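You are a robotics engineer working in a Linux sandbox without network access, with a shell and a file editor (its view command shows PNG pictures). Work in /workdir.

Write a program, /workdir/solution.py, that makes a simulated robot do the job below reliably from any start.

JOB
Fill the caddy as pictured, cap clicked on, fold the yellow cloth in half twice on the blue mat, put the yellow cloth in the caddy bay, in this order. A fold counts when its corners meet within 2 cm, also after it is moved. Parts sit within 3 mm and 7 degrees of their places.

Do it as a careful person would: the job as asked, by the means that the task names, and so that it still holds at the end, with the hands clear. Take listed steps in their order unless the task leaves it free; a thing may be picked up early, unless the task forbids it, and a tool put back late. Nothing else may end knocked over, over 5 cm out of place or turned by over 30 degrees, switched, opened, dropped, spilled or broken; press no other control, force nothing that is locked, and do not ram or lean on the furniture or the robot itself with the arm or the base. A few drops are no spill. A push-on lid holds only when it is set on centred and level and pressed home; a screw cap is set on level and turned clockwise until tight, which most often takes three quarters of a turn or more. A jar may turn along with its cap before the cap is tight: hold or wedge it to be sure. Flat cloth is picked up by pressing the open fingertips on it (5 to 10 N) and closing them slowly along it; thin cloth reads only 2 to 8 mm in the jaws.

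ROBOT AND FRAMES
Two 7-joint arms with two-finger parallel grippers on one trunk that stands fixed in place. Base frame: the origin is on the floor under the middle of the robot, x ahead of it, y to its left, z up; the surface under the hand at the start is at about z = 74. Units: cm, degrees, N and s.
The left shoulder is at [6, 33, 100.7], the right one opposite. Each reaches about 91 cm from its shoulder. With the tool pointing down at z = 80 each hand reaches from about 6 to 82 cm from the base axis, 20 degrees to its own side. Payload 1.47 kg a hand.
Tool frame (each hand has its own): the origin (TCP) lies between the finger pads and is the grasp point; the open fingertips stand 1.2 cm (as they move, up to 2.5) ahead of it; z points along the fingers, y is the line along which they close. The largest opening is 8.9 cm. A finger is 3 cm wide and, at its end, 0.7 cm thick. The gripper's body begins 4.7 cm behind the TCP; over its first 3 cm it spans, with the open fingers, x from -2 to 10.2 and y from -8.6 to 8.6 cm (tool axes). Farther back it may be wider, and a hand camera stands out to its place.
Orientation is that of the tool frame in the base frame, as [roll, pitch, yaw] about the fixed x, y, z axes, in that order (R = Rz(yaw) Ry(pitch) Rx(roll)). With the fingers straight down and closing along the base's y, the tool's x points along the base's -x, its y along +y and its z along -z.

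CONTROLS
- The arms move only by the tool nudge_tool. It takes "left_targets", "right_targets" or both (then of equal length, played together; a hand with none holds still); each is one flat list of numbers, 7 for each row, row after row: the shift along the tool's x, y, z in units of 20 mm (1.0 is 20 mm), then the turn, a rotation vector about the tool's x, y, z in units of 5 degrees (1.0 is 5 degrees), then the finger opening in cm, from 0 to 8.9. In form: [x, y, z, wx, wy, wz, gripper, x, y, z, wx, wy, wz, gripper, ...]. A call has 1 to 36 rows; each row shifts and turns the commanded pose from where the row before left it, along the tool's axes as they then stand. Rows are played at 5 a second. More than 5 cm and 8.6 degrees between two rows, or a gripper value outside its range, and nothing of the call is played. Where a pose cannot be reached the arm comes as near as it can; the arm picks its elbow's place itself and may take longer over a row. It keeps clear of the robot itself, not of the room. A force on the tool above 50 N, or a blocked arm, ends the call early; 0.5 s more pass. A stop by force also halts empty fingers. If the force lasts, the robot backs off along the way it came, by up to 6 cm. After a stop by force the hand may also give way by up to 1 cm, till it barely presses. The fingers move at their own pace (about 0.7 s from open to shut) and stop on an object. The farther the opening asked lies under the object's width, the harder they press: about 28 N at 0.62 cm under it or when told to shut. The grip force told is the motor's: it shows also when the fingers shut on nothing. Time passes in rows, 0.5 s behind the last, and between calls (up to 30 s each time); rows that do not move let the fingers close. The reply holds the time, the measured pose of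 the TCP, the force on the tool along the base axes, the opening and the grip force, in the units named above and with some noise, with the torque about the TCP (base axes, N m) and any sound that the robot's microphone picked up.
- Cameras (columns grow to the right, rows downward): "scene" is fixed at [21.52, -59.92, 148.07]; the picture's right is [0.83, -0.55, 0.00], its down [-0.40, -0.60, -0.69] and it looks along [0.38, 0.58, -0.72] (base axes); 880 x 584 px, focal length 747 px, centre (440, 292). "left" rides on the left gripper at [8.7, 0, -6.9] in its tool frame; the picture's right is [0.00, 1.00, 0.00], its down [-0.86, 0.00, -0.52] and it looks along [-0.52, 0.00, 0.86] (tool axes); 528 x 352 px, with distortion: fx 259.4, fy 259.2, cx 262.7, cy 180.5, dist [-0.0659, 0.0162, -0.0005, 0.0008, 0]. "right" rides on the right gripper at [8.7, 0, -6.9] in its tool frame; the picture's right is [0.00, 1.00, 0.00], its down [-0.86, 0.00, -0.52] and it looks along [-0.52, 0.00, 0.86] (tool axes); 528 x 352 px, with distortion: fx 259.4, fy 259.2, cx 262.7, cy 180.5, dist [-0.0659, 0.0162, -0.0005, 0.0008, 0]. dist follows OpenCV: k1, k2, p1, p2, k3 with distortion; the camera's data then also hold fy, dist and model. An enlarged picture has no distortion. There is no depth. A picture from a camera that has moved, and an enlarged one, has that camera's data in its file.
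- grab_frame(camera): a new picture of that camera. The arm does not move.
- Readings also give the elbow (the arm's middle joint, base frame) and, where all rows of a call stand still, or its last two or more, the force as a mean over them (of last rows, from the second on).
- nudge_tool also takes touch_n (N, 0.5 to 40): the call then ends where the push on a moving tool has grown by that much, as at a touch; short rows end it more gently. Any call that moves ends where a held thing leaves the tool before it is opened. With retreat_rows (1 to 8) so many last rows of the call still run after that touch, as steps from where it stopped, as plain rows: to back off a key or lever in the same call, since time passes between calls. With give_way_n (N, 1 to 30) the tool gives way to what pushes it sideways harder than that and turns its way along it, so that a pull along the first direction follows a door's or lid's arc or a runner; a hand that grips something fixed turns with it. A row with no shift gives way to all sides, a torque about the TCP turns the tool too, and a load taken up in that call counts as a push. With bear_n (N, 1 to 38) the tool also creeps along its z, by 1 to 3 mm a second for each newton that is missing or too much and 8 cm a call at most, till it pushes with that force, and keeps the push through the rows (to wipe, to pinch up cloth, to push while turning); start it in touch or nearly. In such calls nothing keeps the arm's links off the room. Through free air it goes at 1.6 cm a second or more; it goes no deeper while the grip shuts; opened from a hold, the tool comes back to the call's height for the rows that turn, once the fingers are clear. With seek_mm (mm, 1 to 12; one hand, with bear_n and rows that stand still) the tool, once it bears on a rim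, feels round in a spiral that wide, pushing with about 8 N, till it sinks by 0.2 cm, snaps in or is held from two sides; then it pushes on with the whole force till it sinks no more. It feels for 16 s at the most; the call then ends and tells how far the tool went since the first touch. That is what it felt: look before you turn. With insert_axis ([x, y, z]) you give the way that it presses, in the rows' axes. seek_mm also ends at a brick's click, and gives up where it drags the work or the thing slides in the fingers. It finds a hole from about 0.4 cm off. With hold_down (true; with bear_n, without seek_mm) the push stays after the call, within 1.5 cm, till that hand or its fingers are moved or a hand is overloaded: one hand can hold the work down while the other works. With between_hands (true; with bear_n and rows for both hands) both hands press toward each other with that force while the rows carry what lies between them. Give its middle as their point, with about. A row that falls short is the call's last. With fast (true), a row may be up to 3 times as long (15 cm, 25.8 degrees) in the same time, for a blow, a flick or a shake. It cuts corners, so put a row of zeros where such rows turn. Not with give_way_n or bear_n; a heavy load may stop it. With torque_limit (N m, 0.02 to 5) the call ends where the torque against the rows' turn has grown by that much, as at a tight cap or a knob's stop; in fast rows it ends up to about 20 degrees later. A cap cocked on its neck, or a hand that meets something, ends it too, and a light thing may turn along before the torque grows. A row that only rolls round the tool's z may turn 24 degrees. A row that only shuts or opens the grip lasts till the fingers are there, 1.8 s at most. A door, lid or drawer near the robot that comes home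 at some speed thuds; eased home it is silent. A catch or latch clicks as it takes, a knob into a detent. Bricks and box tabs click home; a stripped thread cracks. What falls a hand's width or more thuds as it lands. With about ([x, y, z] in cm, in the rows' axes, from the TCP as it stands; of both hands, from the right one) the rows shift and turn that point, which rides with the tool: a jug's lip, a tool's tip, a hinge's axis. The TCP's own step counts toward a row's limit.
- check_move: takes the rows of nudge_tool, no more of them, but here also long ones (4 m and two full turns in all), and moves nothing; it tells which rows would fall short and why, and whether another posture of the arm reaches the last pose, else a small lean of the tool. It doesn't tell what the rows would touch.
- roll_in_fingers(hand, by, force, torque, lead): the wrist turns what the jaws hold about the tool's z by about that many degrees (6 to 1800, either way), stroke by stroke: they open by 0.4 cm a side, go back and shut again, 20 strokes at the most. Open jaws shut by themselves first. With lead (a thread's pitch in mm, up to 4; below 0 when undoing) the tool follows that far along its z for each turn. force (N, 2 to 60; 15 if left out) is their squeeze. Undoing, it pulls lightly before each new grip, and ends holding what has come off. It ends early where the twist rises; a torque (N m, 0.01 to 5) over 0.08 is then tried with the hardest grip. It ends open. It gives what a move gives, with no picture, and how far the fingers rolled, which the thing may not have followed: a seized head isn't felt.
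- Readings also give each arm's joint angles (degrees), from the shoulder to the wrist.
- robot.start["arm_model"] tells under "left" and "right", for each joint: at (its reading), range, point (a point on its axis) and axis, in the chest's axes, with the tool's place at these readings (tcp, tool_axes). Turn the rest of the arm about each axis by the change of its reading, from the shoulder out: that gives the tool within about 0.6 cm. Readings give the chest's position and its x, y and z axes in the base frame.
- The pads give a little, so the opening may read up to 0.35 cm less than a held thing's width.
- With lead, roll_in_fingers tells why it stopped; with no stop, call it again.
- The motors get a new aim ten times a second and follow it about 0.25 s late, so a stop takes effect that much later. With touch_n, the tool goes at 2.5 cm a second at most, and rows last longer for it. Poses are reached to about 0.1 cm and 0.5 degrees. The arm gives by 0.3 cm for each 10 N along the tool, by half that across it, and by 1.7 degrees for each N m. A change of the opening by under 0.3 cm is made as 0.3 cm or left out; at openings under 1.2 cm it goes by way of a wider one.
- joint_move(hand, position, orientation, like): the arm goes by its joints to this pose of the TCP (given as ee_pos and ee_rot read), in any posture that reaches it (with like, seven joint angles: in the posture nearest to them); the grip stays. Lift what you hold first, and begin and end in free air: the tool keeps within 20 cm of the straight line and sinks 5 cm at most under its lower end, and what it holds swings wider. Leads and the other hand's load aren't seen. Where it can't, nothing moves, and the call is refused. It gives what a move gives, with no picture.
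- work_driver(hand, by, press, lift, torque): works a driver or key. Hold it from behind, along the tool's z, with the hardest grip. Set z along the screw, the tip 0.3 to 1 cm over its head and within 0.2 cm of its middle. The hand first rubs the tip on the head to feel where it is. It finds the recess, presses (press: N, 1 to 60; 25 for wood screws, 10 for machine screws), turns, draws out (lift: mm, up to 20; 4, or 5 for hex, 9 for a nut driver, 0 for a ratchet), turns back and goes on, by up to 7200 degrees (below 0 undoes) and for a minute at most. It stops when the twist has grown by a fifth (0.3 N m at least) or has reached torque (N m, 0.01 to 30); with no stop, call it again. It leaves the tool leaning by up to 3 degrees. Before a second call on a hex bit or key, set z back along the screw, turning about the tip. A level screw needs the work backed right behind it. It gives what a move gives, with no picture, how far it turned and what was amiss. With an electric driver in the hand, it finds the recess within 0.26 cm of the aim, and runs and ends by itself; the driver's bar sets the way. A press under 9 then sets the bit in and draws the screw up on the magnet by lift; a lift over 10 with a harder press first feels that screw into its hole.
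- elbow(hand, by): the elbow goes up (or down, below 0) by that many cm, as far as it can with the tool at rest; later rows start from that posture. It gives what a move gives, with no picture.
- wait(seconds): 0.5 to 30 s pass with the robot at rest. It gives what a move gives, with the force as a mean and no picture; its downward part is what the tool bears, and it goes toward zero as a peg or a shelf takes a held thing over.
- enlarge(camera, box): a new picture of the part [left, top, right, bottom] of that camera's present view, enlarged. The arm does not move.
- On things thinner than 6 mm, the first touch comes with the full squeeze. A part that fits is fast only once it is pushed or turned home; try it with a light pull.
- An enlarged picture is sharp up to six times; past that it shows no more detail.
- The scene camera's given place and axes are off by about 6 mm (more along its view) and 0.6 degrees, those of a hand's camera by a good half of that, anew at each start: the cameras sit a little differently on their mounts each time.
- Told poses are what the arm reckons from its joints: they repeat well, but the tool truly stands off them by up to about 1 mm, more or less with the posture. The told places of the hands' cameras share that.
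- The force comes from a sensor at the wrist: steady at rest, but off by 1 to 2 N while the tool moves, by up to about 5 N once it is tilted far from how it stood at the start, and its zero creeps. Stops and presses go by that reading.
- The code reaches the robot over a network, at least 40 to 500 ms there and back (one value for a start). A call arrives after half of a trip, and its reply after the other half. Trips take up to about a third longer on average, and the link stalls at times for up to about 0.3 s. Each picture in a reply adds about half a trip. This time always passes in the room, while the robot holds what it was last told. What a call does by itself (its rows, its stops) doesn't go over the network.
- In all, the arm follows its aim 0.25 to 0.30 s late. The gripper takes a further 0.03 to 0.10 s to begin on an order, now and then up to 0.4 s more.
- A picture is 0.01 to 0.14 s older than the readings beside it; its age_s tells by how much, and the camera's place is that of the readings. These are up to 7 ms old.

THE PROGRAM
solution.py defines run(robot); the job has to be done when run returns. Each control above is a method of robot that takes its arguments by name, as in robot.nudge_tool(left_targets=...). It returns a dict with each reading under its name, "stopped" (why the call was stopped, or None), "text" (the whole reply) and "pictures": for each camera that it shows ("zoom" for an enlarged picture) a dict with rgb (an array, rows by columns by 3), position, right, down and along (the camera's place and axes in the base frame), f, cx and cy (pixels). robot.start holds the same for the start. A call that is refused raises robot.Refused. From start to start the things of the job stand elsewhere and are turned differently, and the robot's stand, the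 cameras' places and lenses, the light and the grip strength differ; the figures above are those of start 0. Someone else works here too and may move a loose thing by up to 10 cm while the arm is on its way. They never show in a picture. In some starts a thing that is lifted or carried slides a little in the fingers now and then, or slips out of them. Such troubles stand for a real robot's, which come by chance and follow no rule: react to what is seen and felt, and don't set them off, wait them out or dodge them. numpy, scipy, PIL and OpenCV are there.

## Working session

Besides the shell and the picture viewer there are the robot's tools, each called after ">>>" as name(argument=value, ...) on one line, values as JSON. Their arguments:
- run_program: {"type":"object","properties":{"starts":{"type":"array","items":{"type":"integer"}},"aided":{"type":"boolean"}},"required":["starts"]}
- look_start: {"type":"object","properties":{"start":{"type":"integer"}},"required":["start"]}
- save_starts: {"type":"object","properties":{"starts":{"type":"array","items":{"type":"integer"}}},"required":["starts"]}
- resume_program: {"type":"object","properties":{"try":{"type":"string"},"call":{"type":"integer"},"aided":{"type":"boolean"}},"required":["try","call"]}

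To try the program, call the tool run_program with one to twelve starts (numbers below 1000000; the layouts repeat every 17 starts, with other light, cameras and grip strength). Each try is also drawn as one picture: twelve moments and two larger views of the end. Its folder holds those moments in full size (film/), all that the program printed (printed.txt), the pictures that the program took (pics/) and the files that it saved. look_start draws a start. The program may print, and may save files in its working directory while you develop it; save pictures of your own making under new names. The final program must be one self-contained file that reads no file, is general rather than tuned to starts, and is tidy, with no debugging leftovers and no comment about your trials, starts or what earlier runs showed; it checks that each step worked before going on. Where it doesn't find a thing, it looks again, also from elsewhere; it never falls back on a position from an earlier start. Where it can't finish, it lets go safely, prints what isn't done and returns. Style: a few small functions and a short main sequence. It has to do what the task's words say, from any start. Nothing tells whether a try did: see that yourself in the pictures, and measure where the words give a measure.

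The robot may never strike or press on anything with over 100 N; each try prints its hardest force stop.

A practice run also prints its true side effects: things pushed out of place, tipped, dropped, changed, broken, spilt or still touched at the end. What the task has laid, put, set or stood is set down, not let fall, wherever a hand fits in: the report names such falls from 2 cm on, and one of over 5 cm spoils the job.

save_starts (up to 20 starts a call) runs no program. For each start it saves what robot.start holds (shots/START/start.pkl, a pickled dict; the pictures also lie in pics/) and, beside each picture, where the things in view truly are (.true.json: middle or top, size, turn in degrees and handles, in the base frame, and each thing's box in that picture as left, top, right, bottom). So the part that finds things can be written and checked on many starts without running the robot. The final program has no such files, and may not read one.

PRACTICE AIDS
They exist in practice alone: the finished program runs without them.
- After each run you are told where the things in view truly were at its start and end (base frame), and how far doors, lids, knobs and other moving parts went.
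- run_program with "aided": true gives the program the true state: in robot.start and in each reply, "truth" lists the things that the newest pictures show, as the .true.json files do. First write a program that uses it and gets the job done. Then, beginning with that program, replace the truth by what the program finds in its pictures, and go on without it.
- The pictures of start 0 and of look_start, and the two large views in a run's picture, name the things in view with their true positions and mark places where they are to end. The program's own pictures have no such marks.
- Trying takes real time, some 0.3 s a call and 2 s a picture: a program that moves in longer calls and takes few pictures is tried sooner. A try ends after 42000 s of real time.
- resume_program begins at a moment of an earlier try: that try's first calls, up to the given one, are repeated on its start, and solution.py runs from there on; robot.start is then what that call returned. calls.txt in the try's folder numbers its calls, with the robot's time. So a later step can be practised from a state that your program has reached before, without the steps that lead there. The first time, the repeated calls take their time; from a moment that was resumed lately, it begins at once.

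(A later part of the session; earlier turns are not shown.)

View /workdir/tmp/m.png

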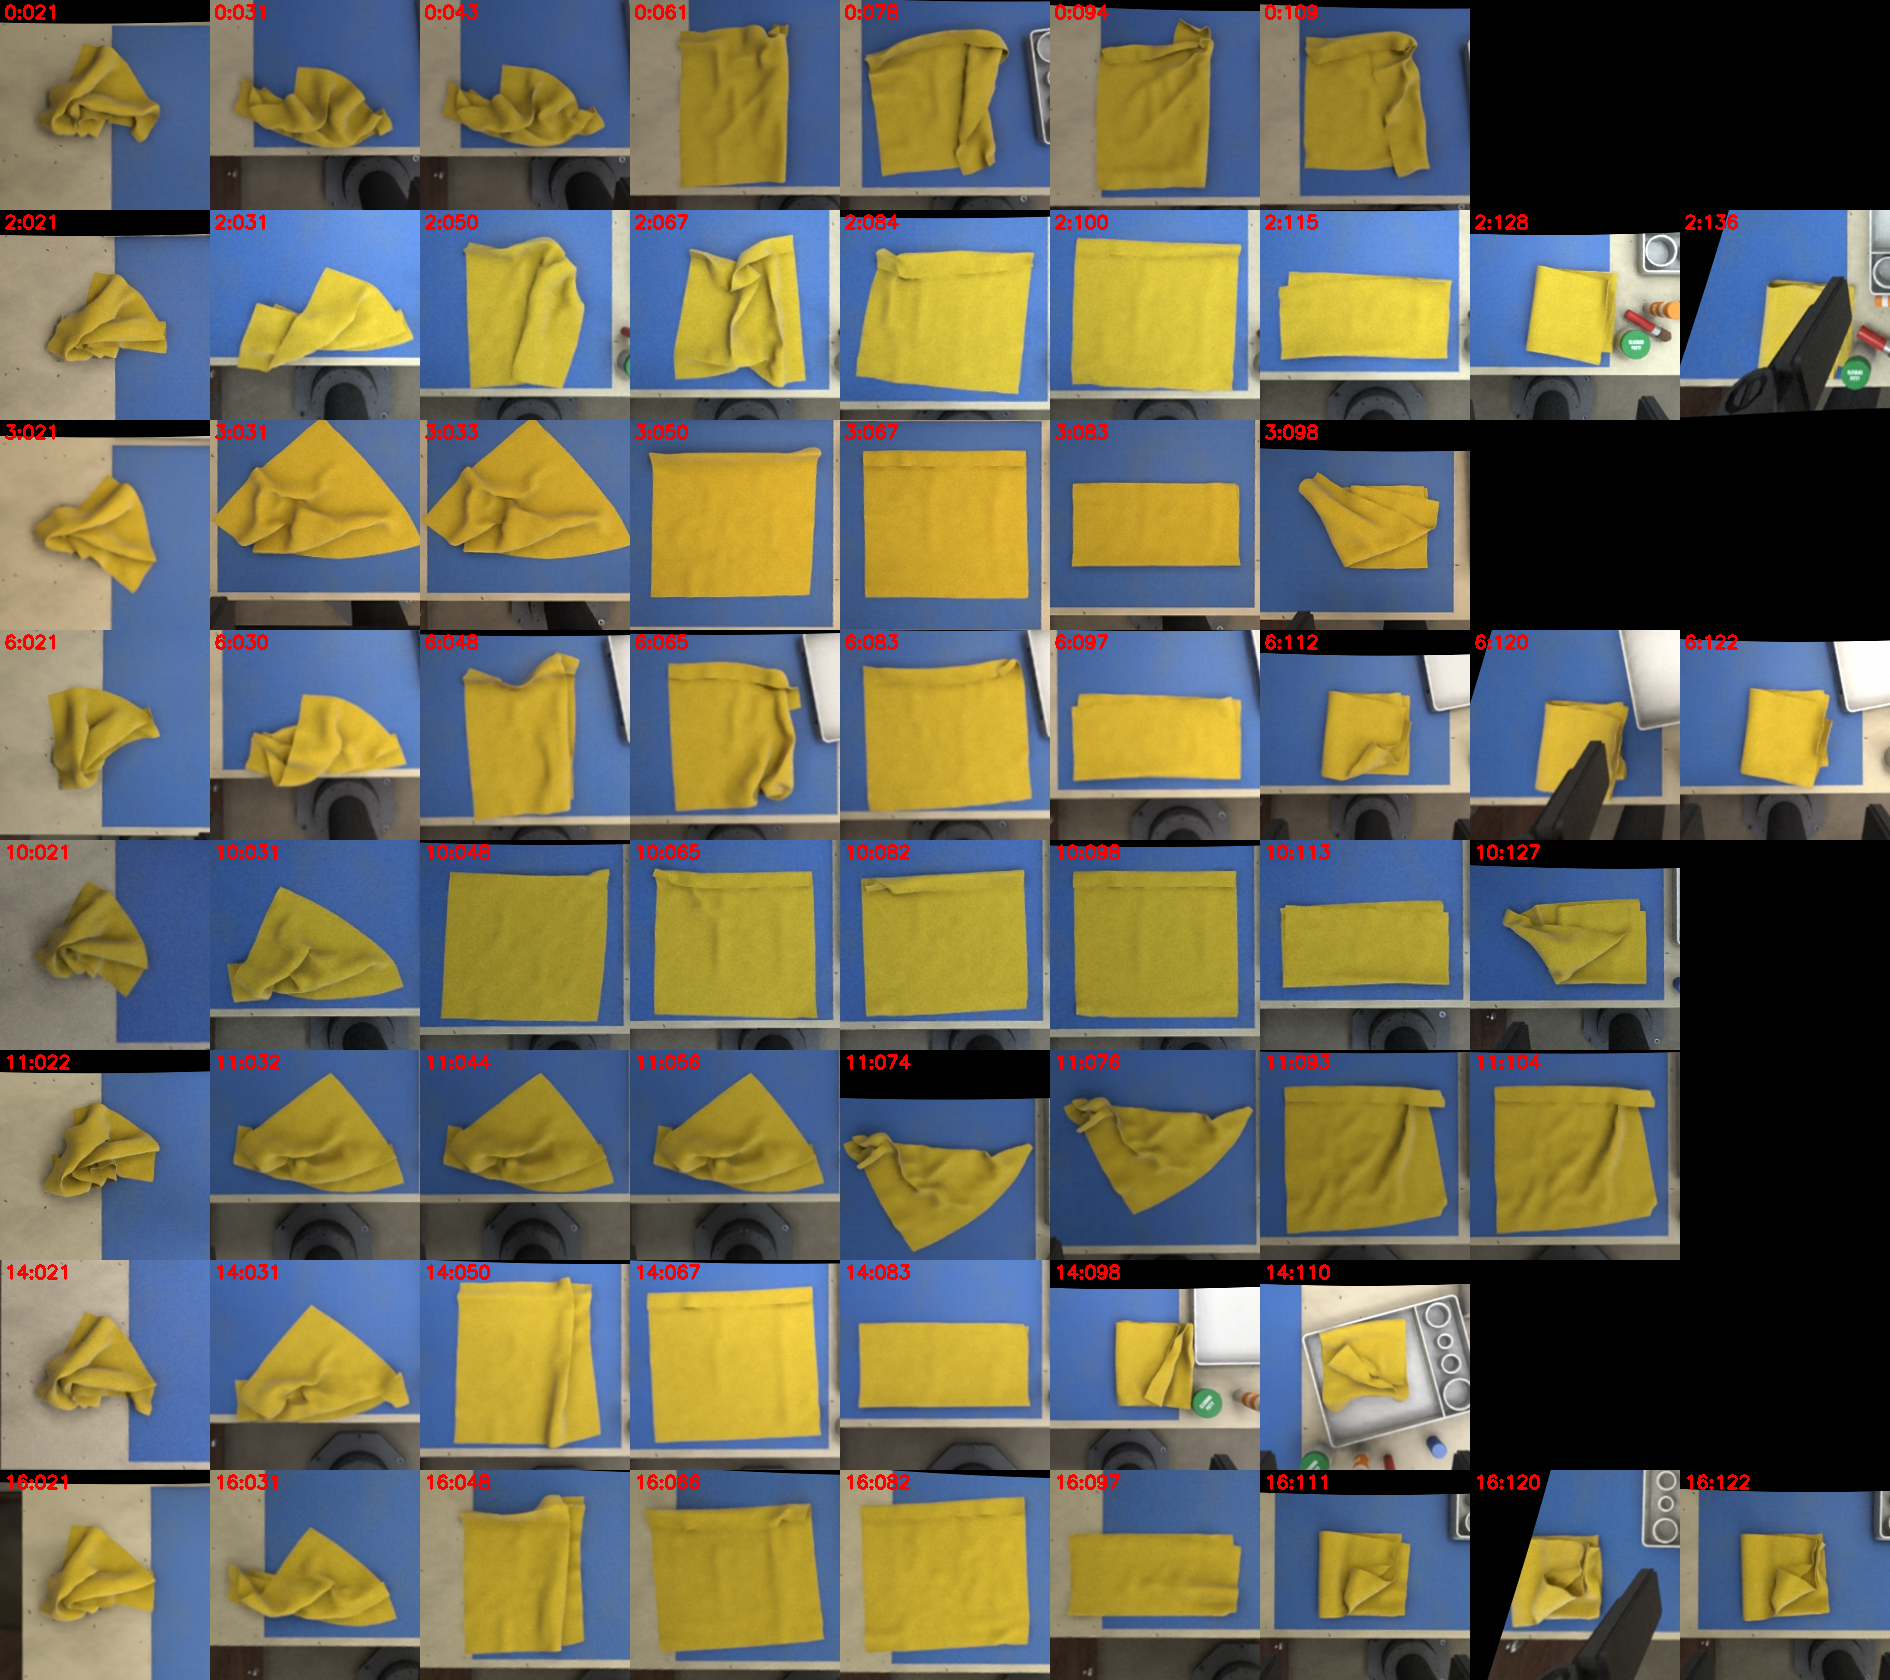

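```bash
cd /workdir; cat dev/lib4.py | cut -c1-220; for r in 015 016 017 018 019 020 021 023 024 025 026 027 028; do d=$(ls -d runs/${r}_*); echo "-- $r $(grep -m1 PARAM $d/log.txt)"; grep -E "shut|GAPS" $d/log.txt | sed -E 's/J \[.*//; s/along.*gap/gap/; s/\[\[.*//' | cut -c1-130 | head -5; done
```

```text
def zoom(b,h): b.r.enlarge(camera=h,box=[129,140,399,320])
def rel(c,e):
    n=-perp(e); c=np.array(c)[:,:2]; c=c-c.mean(0); return 'along %s across %s gap %.2f'%(c@e,c@n,gap(c))
def fold2(b,m,cad,c,w0=6.0,force=25,depth=2.1,hang=15.5,d=0.0,slack=0.1,tilt=0,lf=8,**kw):
    l=(c[0]+c[3])/2; r=(c[1]+c[2])/2; e=unit(l-r); n=-perp(e); mid=(l+r)/2-e*d
    qf=mid-n*depth; qn=mid-n*12.9
    for ln in (14,20,25,30):
        sp={'left':(qf,ang(n),-n*lf),'right':(qn,ang(n)+180,n*ln)}
        ways={h:[W(p=tcp(q+n*(2 if h=='left' else -6),lean,84),yaw=yaw,g=w0,lean=lean),W(p=tcp(q,lean,79)),W(p=tcp(q,lean,75))] for h,(q,yaw,lean) in sp.items()}
        paths=b.path(ways,4.5); r=b.r.check_move(**{h+'_targets':[float(x) for r in b.rows(h,v) for x in r] for h,v in paths.items()})
        print(lf,ln,r['text'].replace('\n',' | ')[:200])
        if 'every row' in r['text']: break
    multi(b,{h:v[:1] for h,v in ways.items()})
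    ok=pinch(b,sp,w0,force,z0=79)
    c1=b.cloth('pinched')[:,:2]; print('MOVED',(c1-c)@e,'widths',wd(b,'left'),wd(b,'right'),'lengths',np.abs((c1-(b.pos('left')[:2]))@e))
    if not ok: return
    p0={h:b.pos(h)+A(0,0,0.7) for h in H}
    yend=max(mid[1]-3,caddy_edge(cad,qn[0]-5,qf[0]+5)+17)-mid[1]
    def w(dy,dz,t=0):
        ps={h:p0[h]+P(e*dy-n*slack*(1 if h=='left' else -1),dz) for h in H}
        ex=max((leaned('right',ps['right'],e,sp['right'][2])-sp['right'][2])@e,0)
        if t: ex=-t
        return {h:W(p=ps[h],lean=sp[h][2]+e*ex) for h in H}
    def go(*ws,**kw): multi(b,{h:[w[h] for w in ws] for h in H},**kw)
    go(w(0,0),w(0,0),w(0,0)); print('unloaded',[(wd(b,h),b.last[h+'_finger_force'],b.last[h+'_wrist_force']) for h in H]); zoom(b,'left')
    go(w(-3,hang),w(yend-17,hang),step=2.5); c=b.cloth('hanging'); print('hang',[(wd(b,h),b.last[h+'_wrist_force']) for h in H]); zoom(b,'left')
    go(w(yend-16,11.8),w(yend-5,5.2,tilt*0.7),w(yend,0.1,tilt),step=2); print('LAID2',rel(b.cloth('laid'),-e))
    multi(b,{h:[W(g=2),W(g=3.5),W(z=82),W(z=84,xy=b.pos(h)[:2]+n*(1 if h=='left' else -3))] for h in H},step=3)
    q=mid-n*7.4+e*yend
    b.go('right',W(p=A(qn[0]-3,q[1]-25,96),lean=Z))
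    b.go('left',W(p=P(q-e*5+n*7,95),yaw=0,g=8.9,lean=Z)); b.pic('left'); c=b.cloth('FOLD2'); print('GAPS2',rel(c,-e),'q',q,b.truth('yellow cloth')['corners']); stamp(b,'fold2')
    return q,-e
def transfer(b,cad,bay,q,e,tw=5.5,tf=8,inner=1.2,fix=1,side=0,**kw):
    "q: where the crease was let go; e: from the crease toward the corners"
    b.go('left',W(p=A(40,40,100)))
    u=head(cad['yaw']); bc=np.array(bay['top'][:2]); d=unit(bc-np.array(cad['centre'][:2]))
    u=perp(d); yaw=wrap(ang(d)); yaw0=wrap(ang(-e)-90)
    if abs(yaw)>150: u=-u; yaw=wrap(yaw+180)
    s=q+e*(inner-tw/2)+perp(e)*side; lean=leaned('right',P(s,79),perp(e))
    b.go('right',W(p=tcp(s,lean,88),yaw=yaw0,lean=lean,g=tw),W(p=tcp(s,lean,75.5)),W(p=tcp(s,lean,74.7)))
    b.go('right',*[W()]*4,bear_n=tf); b.show('right','   bear'); c0=b.cloth('pressed'); p=b.pos('right')
    ws=np.r_[np.arange(tw-0.8,1.2,-0.8),0]
    b.go('right',*[W(g=w,p=p+P(e*fix*(tw-max(w,1))/2,tip(max(w,1))-tip(tw))) for w in ws],W(),W()); b.show('right','   shut')
    c=b.cloth('pinched'); print('MOVED',(c-c0)[:,:2]@e,rel(c,e))
    def w(s,z): p=P(bc+u*s+d*side,z); return W(p=p,yaw=yaw,lean=leaned('right',p,u))
    b.go('right',W(z=b.pos('right')[2]+0.7),W(),W(xy=q+e*3,z=92),W(xy=q+e*5,z=103),step=2.5); b.cloth('hanging'); b.show('right','   hang'); zoom(b,'right')
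    b.go('right',w(-13,103),w(-13,90.5),step=3); b.cloth('over')
    b.go('right',w(-7,88),w(0,83),w(3.5,79.5),w(5.2,77.7),step=2); print('LAID3',rel(b.cloth('laid'),-u))
    b.go('right',W(g=2),W(g=3),W(z=84),step=2.5)
    p=P(bc+head(yaw)*5,96); b.go('right',W(p=p,g=8.9,lean=leaned('right',p))); b.pic('right'); c=b.cloth('BAY'); print('GAPS3',rel(c,-u),b.truth('yellow cloth')['corners']); stamp(b,'bay')
-- 015 
   shut 5.7 t 98.2 left [64.2  12.16 76.9   0.6   0.   -0.  ] F [0.9, 0.1, 2.8] w 0.29 3.8 
   shut 5.7 t 109.2 left [64.46 18.93 76.86  0.9   1.1  -0.08] F [0.1, -0.4, 13.8] w 0.52 5.7 
   shut 5.7 t 120.7 left [64.36  5.06 76.82  0.6   0.2  -0.2 ] F [-0.5, 1.3, 7.2] w 0.23 27.8 
-- 016 
   shut 5.7 t 111.7 left [54.   23.52 76.87  2.3   0.6  -0.08] F [-0.1, 0.5, 9.3] w 0.28 7.4 
   shut 2.5 t 120.6 left [54.42 30.32 76.82  1.4   1.4  -0.07] F [-1.5, -3.1, 28.5] w 0.28 23.6 
   shut 2.1 t 128.5 left [54.32 16.53 76.87  2.1   0.81 -0.27] F [0.6, 0.8, 10.3] w 1.15 22.4 
-- 017 PARAM {'w0': 4, 'force': 15, 'depth': 1.9}
   shut 5.7s t 114.1 left [54.64 23.71 76.96  2.48 -7.01 -0.  ] F [0.2, 2.5, 15.3] w 0.53 4.3 
   shut 5.7s t 114.1 right [ 42.79  23.6   77.03 182.38  14.26   1.18] F [-0.8, -1.2, 14.4] w 0.44 23.4 
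GAPS2 7.47
-- 018 PARAM {'w0': 6, 'force': 10, 'depth': 2.1, 'hang': 14}
   shut 5.7s t 113.9 left [54.33 23.53 76.98  1.91 -7.09 -0.44] F [-0.7, 0.2, 16.1] w 0.53 2.6 
   shut 5.7s t 113.9 right [ 42.66  23.4   77.09 182.38  14.66   1.2 ] F [-0.3, -0.8, 13.7] w 0.76 19.6 
GAPS2 2.87
-- 019 PARAM {}
   shut 2.8s t 111.9 left [54.49 23.28 76.99  1.9  -6.6  -0.22] F [-0.4, 1.3, 18.7] w 1.15 23.6 
   shut 2.8s t 111.9 right [ 42.85  23.39  77.05 182.1   14.56   1.32] F [0.6, 1.7, 13.4] w 0.39 23.4 
GAPS2 gap 4.75 q [48.25 24.1 ] 
   shut t 139.4 right [47.89 23.64 77.25  2.31 14.18  0.67] F [0.2, 2.4, 6.0] w 1.03 22.4 
GAPS3 gap 13.15 
-- 020 PARAM {}
   shut 2.7s t 112.3 left [54.44 23.26 77.01  2.02 -6.88 -0.64] F [0.0, 2.2, 18.8] w 1.2 23.7 
   shut 2.7s t 112.3 right [ 42.77  23.43  77.05 182.12  14.56   1.42] F [0.6, 1.6, 14.3] w 0.44 23.4 
-- 021 PARAM {'w0': 5.5, 'force': 10, 'd': 0.1}
   shut 2.8s t 111.9 left [54.25 23.75 76.97  2.38 -7.31 -0.01] F [-2.8, 2.2, 16.0] w 0.44 24.1 
   shut 2.8s t 111.9 right [ 42.71  23.69  77.1  182.28  14.57   1.17] F [0.3, -0.1, 11.5] w 1.08 23.4 
GAPS2 gap 3.72 q [48.25 24.1 ] 
   shut t 140.9 right [48.07 23.66 77.21  1.84 14.08  0.75] F [-0.1, 2.4, 5.5] w 0.64 4.0 
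GAPS3 gap 5.69 
-- 023 PARAM {'w0': 6, 'force': 25, 'd': 0.05}
   shut 4.1s t 113.8 left [54.37 23.51 76.95  2.3  -6.69 -0.27] F [-4.1, 3.6, 30.2] w 0.44 24.1 
   shut 4.1s t 113.8 right [ 42.95  23.81  77.03 182.03  14.56   1.49] F [-1.7, -2.5, 23.8] w 0.44 23.4 
GAPS2 gap 3.91 q [48.35 24.1 ] 
-- 024 PARAM {}
   shut t 142.1 right [48.75 24.41 77.24  2.05 19.88  1.  ] F [0.2, 1.6, 3.6] w 0.64 3.5 
GAPS3 gap 3.77 
-- 025 PARAM {}
   shut t 109.7 left [53.38 38.37 76.7   2.68  0.64 -7.28] F [-6.4, 28.8, 13.4] w 1.89 22.3 
-- 026 PARAM {}
   shut t 110.6 left [54.4  10.67 76.77  1.82  0.04  8.21] F [0.5, -6.1, 11.7] w 1.08 21.2 
   shut t 126.1 left [53.22 35.98 76.9  92.11  6.8   0.15] F [1.4, -0.2, 13.6] w 0.28 10.5 
-- 027 PARAM {}
   shut t 95.7 left [58.93 24.64 76.71  1.07  0.64 -7.49] F [-0.4, 3.5, 11.9] w 0.33 27.6 
GAPS2 gap 12.14 
   shut t 121.5 right [57.27  1.62 77.2   0.72  0.05 12.3 ] F [-0.2, -3.7, 11.0] w 0.4 6.8 
GAPS3 gap 14.68 
-- 028 PARAM {'side': 3.2, 'high': 9, 'out': 1.0}
   shut t 95.1 left [63.12 24.68 76.73  0.86  0.71 -7.39] F [-0.4, 2.6, 11.9] w 0.23 28.3 
GAPS2 gap 24.57 
```

```bash
cd /workdir; for s in 3 10 6 16; do echo "=== $s"; sed -n '/^FOLD1/,$p' runs/032_start$s/log.txt | cut -c1-170 | grep -v -E "^FOLD1|pinched"; done
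```

```text
=== 3
  SEE [41.35 11.08] area 432 w 30.06 d 14.76 full 0.974 turn 0.3 |48.6,25.9,0.6 48.7,-3.4,0.4 48.4,-3.9,0.2 48.5,25.5,0.2| gap 29.8/29.8 155.9
FOLD2 [43.31 25.87] [43.55 -3.82]
   !! 165.9 stopped in row 6 (left hand): the force on the tool passed its limit at 56 N (the readings are from after the 
  scooped 2.75 -0.700227286815039 [-0.9 -0.9  2.8] |48.3,27.0,0.4 48.9,-2.1,0.4 48.6,-2.7,0.2 48.2,26.7,0.2| gap 29.7/29.7
  raised 0.67 [43.82 23.97 77.54] |47.2,26.9,2.0 49.0,-1.4,0.4 48.7,-2.1,0.2 47.9,26.7,1.5| gap 29.0/29.1
  laid [43.49  2.12 77.39] 0.67 |48.1,3.8,2.2 49.0,-1.5,0.4 48.7,-2.1,0.2 50.5,20.6,0.5| gap 22.8/22.8
  opened |48.0,1.2,3.5 49.0,-1.4,0.4 48.7,-2.1,0.2 51.0,20.6,0.3| gap 22.8/22.8
  combed |46.3,-4.3,0.2 49.1,-1.5,0.4 48.7,-2.1,0.2 51.6,17.7,0.2| gap 22.6/22.6
  SEE [42.16  9.08] area 279 w 25.10 d 15.89 full 0.699 turn -7.2 |46.3,-4.2,0.2 49.1,-1.5,0.4 48.7,-2.1,0.2 51.6,17.7,0.2| gap 22.5/22.5 183.9
=== 10
  SEE [46.57 15.89] area 431 w 30.20 d 14.94 full 0.956 turn 3.8 |53.5,30.2,0.9 52.1,0.9,0.5 54.3,2.0,0.2 53.0,31.2,0.8| gap 30.3/30.3 218.0
FOLD2 [47.7  31.04] [49.73  1.06]
  scooped 1.04 -0.7702272868150464 [-2.3 16.7 31.4] |53.7,29.1,3.4 52.3,2.1,0.5 54.5,3.2,0.2 52.3,30.8,1.0| gap 28.7/28.7
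  raised 0.97 [47.85 26.9  76.82] |53.0,28.3,3.2 52.4,1.5,0.5 54.6,2.6,0.2 51.6,29.7,0.5| gap 28.2/28.2
  laid [49.36  7.02 77.41] 0.97 |54.6,6.1,2.7 52.4,1.5,0.5 54.6,2.6,0.2 53.1,26.2,1.2| gap 24.7/24.7
  opened |54.3,5.4,1.9 52.4,1.5,0.5 54.7,2.6,0.2 53.0,26.4,1.4| gap 24.9/24.9
  combed |54.1,4.8,0.6 52.4,1.5,0.5 54.7,2.6,0.2 53.0,26.1,1.2| gap 24.6/24.6
  SEE [46.63 14.2 ] area 293 w 25.46 d 15.07 full 0.764 turn 3.6 |54.1,4.8,0.6 52.4,1.5,0.5 54.7,2.6,0.2 53.0,26.1,1.2| gap 24.6/24.6 246.7
=== 6
  SEE [50.94 11.03] area 429 w 30.28 d 15.24 full 0.931 turn -4.4 |58.6,24.9,0.3 57.4,-4.3,0.2 58.0,-2.7,0.3 56.3,26.1,0.5| gap 30.4/30.4 183.0
FOLD2 [54.41 25.78] [52.12 -4.12]
  scooped 0.64 -0.7302272868150401 [-1.4 12.7 31. ] |58.4,24.1,0.8 57.7,-3.0,0.2 58.3,-1.4,0.3 56.8,22.3,1.4| gap 27.1/27.1
  raised 0.37 [54.11 21.64 76.75] |57.2,23.0,0.8 57.8,-3.2,0.2 58.3,-1.6,0.3 56.0,21.4,1.4| gap 26.2/26.2
  laid [52.47  1.95 77.36] 0.37 |56.4,3.0,1.4 58.1,-3.3,0.2 58.7,-1.6,0.3 54.3,1.9,2.0| gap 6.5/6.7
  opened |56.5,2.0,3.1 58.2,-3.3,0.2 58.7,-1.6,0.3 54.5,2.4,2.5| gap 6.8/7.2
  combed |55.2,-3.8,1.2 57.5,-4.5,0.2 58.1,-2.9,0.3 52.7,-5.0,1.0| gap 5.8/5.8
  SEE [50.23  3.34] area 214 w 15.40 d 15.67 full 0.885 turn -6.5 |55.2,-3.8,1.2 57.5,-4.5,0.2 58.1,-2.9,0.3 52.8,-4.5,1.9| gap 5.5/5.8 209.9
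BAY [51.91 -4.42]
   !! 215.6 stopped in row 7 (right hand): the force on the tool passed its limit at 52 N (the readings are from after the
  scooped 2.16 -0.7094031355718362 [-0.3  0.5  4.5] |55.6,-3.9,3.0 57.2,-5.6,0.2 58.3,-4.6,0.7 53.4,-2.9,4.4| gap 5.2/6.4
  raised 0.44 [52.79 -2.29 77.57] |55.8,-3.2,4.0 56.3,-5.4,0.9 57.5,-5.0,1.5 53.3,-2.4,5.5| gap 4.9/6.4
  SEE [52.48  3.38] area 154 w 15.37 d 15.81 full 0.635 turn -6.8 |55.7,-5.2,2.0 57.7,-5.9,0.2 58.6,-4.9,0.2 53.2,-5.5,3.1| gap 5.4/6.2 221.2
  SEE [50.26  2.04] area 221 w 14.94 d 17.30 full 0.855 turn -11.6 |55.7,-5.2,2.0 57.7,-5.9,0.2 58.6,-4.9,0.2 53.2,-5.5,3.1| gap 5.4/6.2 223.2
=== 16
  SEE [51.07 29.6 ] area 428 w 30.71 d 14.70 full 0.947 turn -0.3 |58.2,45.0,0.3 58.4,15.5,0.2 56.2,13.9,0.2 58.5,43.6,0.2| gap 31.2/31.2 189.0
FOLD2 [53.16 44.65] [53.09 14.44]
  scooped 1.13 -0.930227286815043 [-1.8 15.2 28.3] |56.3,43.4,2.1 58.6,16.7,0.2 56.6,15.3,0.3 57.5,42.8,3.6| gap 28.1/28.2
  raised 1.03 [52.84 40.31 76.72] |55.6,41.9,2.1 58.6,16.7,0.2 56.6,15.3,0.3 56.7,41.5,3.7| gap 26.6/26.7
  laid [53.09 20.41 77.36] 1.03 |56.1,19.9,2.9 58.6,16.2,0.2 56.8,14.6,0.3 57.4,19.5,3.5| gap 5.3/5.9
  opened |56.3,18.9,2.4 58.6,16.2,0.2 56.8,14.6,0.3 57.3,18.1,3.0| gap 4.3/4.8
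  combed |56.9,16.9,1.1 58.6,16.1,0.2 56.8,14.5,0.2 57.4,16.3,0.6| gap 2.4/2.6
  SEE [51.18 22.73] area 220 w 15.84 d 15.21 full 0.913 turn -0.8 |56.9,16.9,1.1 58.6,16.1,0.2 56.8,14.5,0.2 57.4,16.3,0.6| gap 2.4/2.6 217.5
BAY [53.36 14.95]
  scooped 0.87 -0.6794031355718351 [ 0.2 -8.5 25.4] |57.6,19.0,2.4 57.9,18.1,0.5 56.7,17.7,0.4 57.8,18.4,2.2| gap 1.6/2.5
  raised 0.64 [53.67 18.77 76.94] |56.9,19.9,2.7 57.6,18.0,0.7 56.4,17.9,0.5 57.2,18.4,2.5| gap 2.1/3.0
  SEE [51.59 21.09] area 138 w 10.60 d 14.18 full 0.921 turn 0.0 |57.5,17.8,2.1 58.8,16.6,0.2 56.6,16.0,0.5 57.6,17.2,1.6| gap 2.3/2.6 234.3
  SEE [51.27 23.38] area 204 w 14.85 d 15.02 full 0.917 turn 3.4 |57.5,17.8,2.1 58.8,16.6,0.2 56.6,16.0,0.5 57.6,17.2,1.6| gap 2.3/2.6 237.1
```

```bash
cd /workdir; ls; ls src dev; wc -l src/* dev/*.py; cat dev/b.sh; cat src/a_core.py
```

```text
__pycache__
dev
montage.py
pics
runs
shots
solution.py
src
start0
tmp
dev:
b.sh
dbg.py
e1.py
e10.py
e11.py
e12.py
e13.py
e14.py
e15.py
e16.py
e17.py
e18.py
e19.py
e2.py
e20.py
e3.py
e4.py
e5.py
e6.py
e7.py
e8.py
e9.py
kin.py
last.sh
lastn.sh
lib0.py
lib1.py
lib2.py
lib3.py
lib4.py
lib5.py
m1.py
m2.py
mk.sh
mon.py
seq.py
tab.py
vis.py

src:
a_core.py
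b_find.py
c_fill.py
d_cloth.py
   244 src/a_core.py
   231 src/b_find.py
   270 src/c_fill.py
   197 src/d_cloth.py
    29 dev/dbg.py
    15 dev/e1.py
    10 dev/e10.py
    17 dev/e11.py
    29 dev/e12.py
     5 dev/e13.py
    12 dev/e14.py
    10 dev/e15.py
     4 dev/e16.py
    19 dev/e17.py
    25 dev/e18.py
     9 dev/e19.py
    18 dev/e2.py
    14 dev/e20.py
    27 dev/e3.py
    17 dev/e4.py
    27 dev/e5.py
    17 dev/e6.py
    17 dev/e7.py
    50 dev/e8.py
    65 dev/e9.py
    20 dev/kin.py
    85 dev/lib0.py
   100 dev/lib1.py
    15 dev/lib2.py
    77 dev/lib3.py
    50 dev/lib4.py
    41 dev/lib5.py
     4 dev/m1.py
    21 dev/m2.py
    10 dev/mon.py
    13 dev/seq.py
    28 dev/tab.py
    22 dev/vis.py
  1864 total
#!/bin/bash
cd /workdir; cat src/[a-y]_*.py dev/dbg.py dev/$1 > solution.py; python3 -m py_compile solution.py
"""Fill the cleaning caddy, fold the yellow cloth twice on the blue mat and lay it in the caddy's bay.

Units are cm, degrees and N, in the base frame.  A hand's attitude is a yaw (where its camera side
points) and a lean (a level vector, in degrees, toward which the fingertips swing out).
"""
from collections import namedtuple

import cv2
import numpy as np
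from scipy.ndimage import gaussian_filter1d, minimum_filter1d
from scipy.optimize import least_squares
from scipy.spatial.transform import Rotation

TABLE = 74.0
HANDS = ("left", "right")
SHOULDER = {"left": np.array([6, 33, 100.7]), "right": np.array([6, -33, 100.7])}
WRIST_BACK, WRIST_REACH = 24, 68.5
OPEN = 8.9
CARRY = TABLE + 19
PARK = {"left": np.array([35, 46, 104.0]), "right": np.array([42, -24, 104.0])}
CAMERA, CLEAR_SIGHT = np.array([8.7, 0, -6.9]), np.array([-0.33, 0, 0.944])
UPRIGHT = np.zeros(2)
AHEAD, LEFT = np.array([1.0, 0]), np.array([0, 1.0])


class Stuck(Exception):
    """A step could not be finished."""


# ---------------------------------------------------------------- geometry

def at(xy, z):
    return np.array([xy[0], xy[1], z], float)


def length(v):
    return np.linalg.norm(v, axis=-1)


def unit(v):
    return v / np.maximum(length(v), 1e-9)[..., None]


def angle(v):
    return np.degrees(np.arctan2(v[1], v[0]))


def heading(degrees):
    return np.stack([np.cos(np.radians(degrees)), np.sin(np.radians(degrees))], -1)


def wrap(degrees):
    return (degrees + 180) % 360 - 180


def across(v):
    """The level vector turned a quarter turn to the left."""
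    return np.stack([-v[..., 1], v[..., 0]], -1)


def placed(points, pose):
    """Points given in a frame that stands at pose (x, y, yaw), in the base frame."""
    out = np.array(points, float)
    ahead = heading(pose[2])
    out[..., :2] = pose[:2] + out[..., :1] * ahead + out[..., 1:2] * across(ahead)
    return out


def tool_axes(yaw, lean):
    swing = Rotation.from_rotvec([lean[1], -lean[0], 0], degrees=True)
    return (swing * Rotation.from_euler("xyz", [180, 0, yaw], degrees=True)).as_matrix()


def fingertip(opening):
    """How far the fingertips stand ahead of the TCP."""
    return 5.5 * np.sqrt(1 - ((opening / 2 - 0.9) / 5.5) ** 2) - 3


def reaches(hand, point, lean):
    wrist = point - WRIST_BACK * tool_axes(0, lean)[:, 2] - SHOULDER[hand]
    return length(wrist) <= WRIST_REACH


def lean_to_reach(hand, point, axis=None):
    """The least lean (along axis, else away from the shoulder) that brings the point within reach."""
    outward = unit(point[:2] - SHOULDER[hand][:2])
    axis = outward if axis is None else axis * np.sign(axis @ outward)
    return axis * next((tilt for tilt in range(40) if reaches(hand, point, axis * tilt)), 40)


# ---------------------------------------------------------------- pictures

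class Shot:
    """A picture with its camera; mount (3 shifts, 3 turns) corrects the camera's told place."""

    def __init__(self, picture, mount):
        self.picture = picture
        self.rgb = np.ascontiguousarray(picture["rgb"], np.float32)
        self.remount(mount)

    def remount(self, mount):
        axes = np.array([self.picture[name] for name in ("right", "down", "along")], float)
        self.eye = np.array(self.picture["position"], float) + mount[:3] @ axes
        self.axes = Rotation.from_rotvec(mount[3:], degrees=True).as_matrix() @ axes

    def pixel(self, points):
        seen = (points - self.eye) @ self.axes.T
        x, y = np.moveaxis(np.clip(seen[..., :2] / np.maximum(seen[..., 2:], 0.1), -1.6, 1.6), -1, 0)
        k1, k2, p1, p2, k3 = self.picture.get("dist", [0] * 5)
        r2 = x * x + y * y
        gain = 1 + r2 * (k1 + r2 * (k2 + r2 * k3))
        x, y = (x * gain + 2 * p1 * x * y + p2 * (r2 + 2 * x * x),
                y * gain + 2 * p2 * x * y + p1 * (r2 + 2 * y * y))
        f = self.picture["f"]
        return np.stack([self.picture["cx"] + f * x, self.picture["cy"] + self.picture.get("fy", f) * y], -1)

    def colour(self, points):
        """The colours at these points; black outside the picture."""
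        pixels = self.pixel(points).astype(np.float32).reshape(-1, 2)
        padded = np.resize(pixels, (len(pixels) // 1000 + 1, 1000, 2))
        colours = cv2.remap(self.rgb, padded, None, cv2.INTER_LINEAR).reshape(-1, 3)
        return colours[:len(pixels)].reshape(points.shape)


def grid(centre, half, step, z):
    """Points on a level square, indexed by x, then y."""
    offsets = np.arange(-half, half + step / 2, step)
    x, y = np.meshgrid(centre[0] + offsets, centre[1] + offsets, indexing="ij")
    return np.stack([x, y, np.full_like(x, z)], -1)


def has_colour(rgb, hue, spread, saturation):
    hsv = cv2.cvtColor(np.ascontiguousarray(rgb, np.float32).reshape(-1, 1, 3), cv2.COLOR_RGB2HSV).reshape(rgb.shape)
    return (abs(wrap(hsv[..., 0] - hue)) < spread) & (hsv[..., 1] > saturation) & (hsv[..., 2] > 30)


# ---------------------------------------------------------------- arms

class Arms:
    """Moves the hands through waypoints: dicts with any of p, xy, z, yaw, lean and grip."""

    FIELDS = {"p": slice(0, 3), "xy": slice(0, 2), "z": 2, "yaw": 3, "lean": slice(4, 6), "grip": 6}

    def __init__(self, robot):
        self.robot, self.reply = robot, robot.start
        self.grip = {hand: min(self.width(hand), OPEN) for hand in HANDS}
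        self.mount = {hand: np.zeros(6) for hand in HANDS}
        self.aimed = {}

    def position(self, hand):
        return np.array(self.reply[hand + "_ee_pos"], float)

    def width(self, hand):
        return self.reply[hand + "_gripper_width"]

    def force(self, hand):
        return np.array(self.reply[hand + "_wrist_force"], float)

    def state(self, hand):
        """x, y, z, yaw, lean (2) and grip that the next row starts from."""
        if hand in self.aimed:
            return self.aimed[hand].copy()
        axes = Rotation.from_euler("xyz", self.reply[hand + "_ee_rot"], degrees=True).as_matrix()
        lean = unit(axes[:2, 2]) * np.degrees(np.arccos(np.clip(-axes[2, 2], -1, 1)))
        yaw = -angle((tool_axes(0, lean).T @ axes)[:, 0])
        wound = self.reply[hand + "_joint angles"][6] * (1 if hand == "left" else -1)
        wound += angle(self.position(hand) - SHOULDER[hand])
        return np.r_[self.position(hand), wound + wrap(yaw - wound), lean, self.grip[hand]]

    def _path(self, ways, step):
        now = {hand: self.state(hand) for hand in ways}
        path = {hand: [] for hand in ways}
        for waypoints in zip(*ways.values()):
            goal = {hand: now[hand].copy() for hand in ways}
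            for hand, waypoint in zip(ways, waypoints):
                for name, value in waypoint.items():
                    goal[hand][self.FIELDS[name]] = value
            gaps = [goal[hand] - now[hand] for hand in ways]
            count = int(max(max(length(gap[:3]) / step, length(gap[3:6]) / 7.8) for gap in gaps)) + 1
            for hand in ways:
                states = np.linspace(now[hand], goal[hand], count + 1)[1:]
                states[:, 6] = goal[hand][6]
                path[hand] += list(states)
            now = goal
        return path

    def _rows(self, hand, states):
        rows, before = [], self.state(hand)
        for state in states:
            axes = tool_axes(before[3], before[4:6])
            turn = Rotation.from_matrix(axes.T @ tool_axes(state[3], state[4:6])).as_rotvec(degrees=True)
            rows += [*(state[:3] - before[:3]) @ axes / 2, *turn / 5, state[6]]
            before = state
        return [float(number) for number in rows]

    def move(self, ways, step=4.5, **options):
        """Plays the hands' waypoints together; False if the move was stopped."""
        path = self._path(ways, step)
        for first in range(0, len(next(iter(path.values()))), 36):
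            piece = {hand: states[first:first + 36] for hand, states in path.items()}
            rows = {hand + "_targets": self._rows(hand, states) for hand, states in piece.items()}
            self.reply = self.robot.nudge_tool(**rows, **options)
            for hand, states in piece.items():
                self.grip[hand], self.aimed[hand] = states[-1][6], states[-1]
                pressing = length(self.force(hand)) > 4 and length(self.position(hand) - states[-1][:3]) < 3
                if self.reply["stopped"] or "bear_n" in options or not pressing:
                    del self.aimed[hand]
            if self.reply["stopped"]:
                return False
        return True

    def go(self, hand, *waypoints, **options):
        return self.move({hand: waypoints}, **options)

    def unwind(self, hand, point, yaw):
        """Goes to the point with the elbow up and the wrist in the middle of its range."""
        side = 1 if hand == "left" else -1
        swing = -side * float(angle(point - SHOULDER[hand]))
        self.aimed.pop(hand, None)
        self.reply = self.robot.joint_move(hand=hand, position=[float(v) for v in point], orientation=[180, 0, yaw],
                                           like=[swing, 0, 0, 115, 0, 65, swing + side * yaw])

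    def look(self, hand):
        return Shot(self.robot.grab_frame(camera=hand)["pictures"][hand], self.mount[hand])

    def look_at(self, hand, xy, distance=44, yaw=0):
        """A picture from that far off, with xy in the middle of what the fingers leave free."""
        for tilt in range(45):
            lean = heading(yaw) * 15 + unit(xy - SHOULDER[hand][:2]) * tilt
            point = at(xy, TABLE) - tool_axes(yaw, lean) @ (CAMERA + distance * CLEAR_SIGHT)
            if reaches(hand, point, lean):
                break
        self.rise(hand)
        self.go(hand, dict(p=point, yaw=yaw, lean=lean, grip=OPEN))
        return self.look(hand)

    def rise(self, hand):
        if self.position(hand)[2] < CARRY - 1:
            self.go(hand, dict(z=CARRY))

    def park(self, hand):
        self.rise(hand)
        if length(self.position(hand) - PARK[hand]) > 1:
            self.go(hand, dict(p=PARK[hand], yaw=0, lean=UPRIGHT, grip=OPEN))
```

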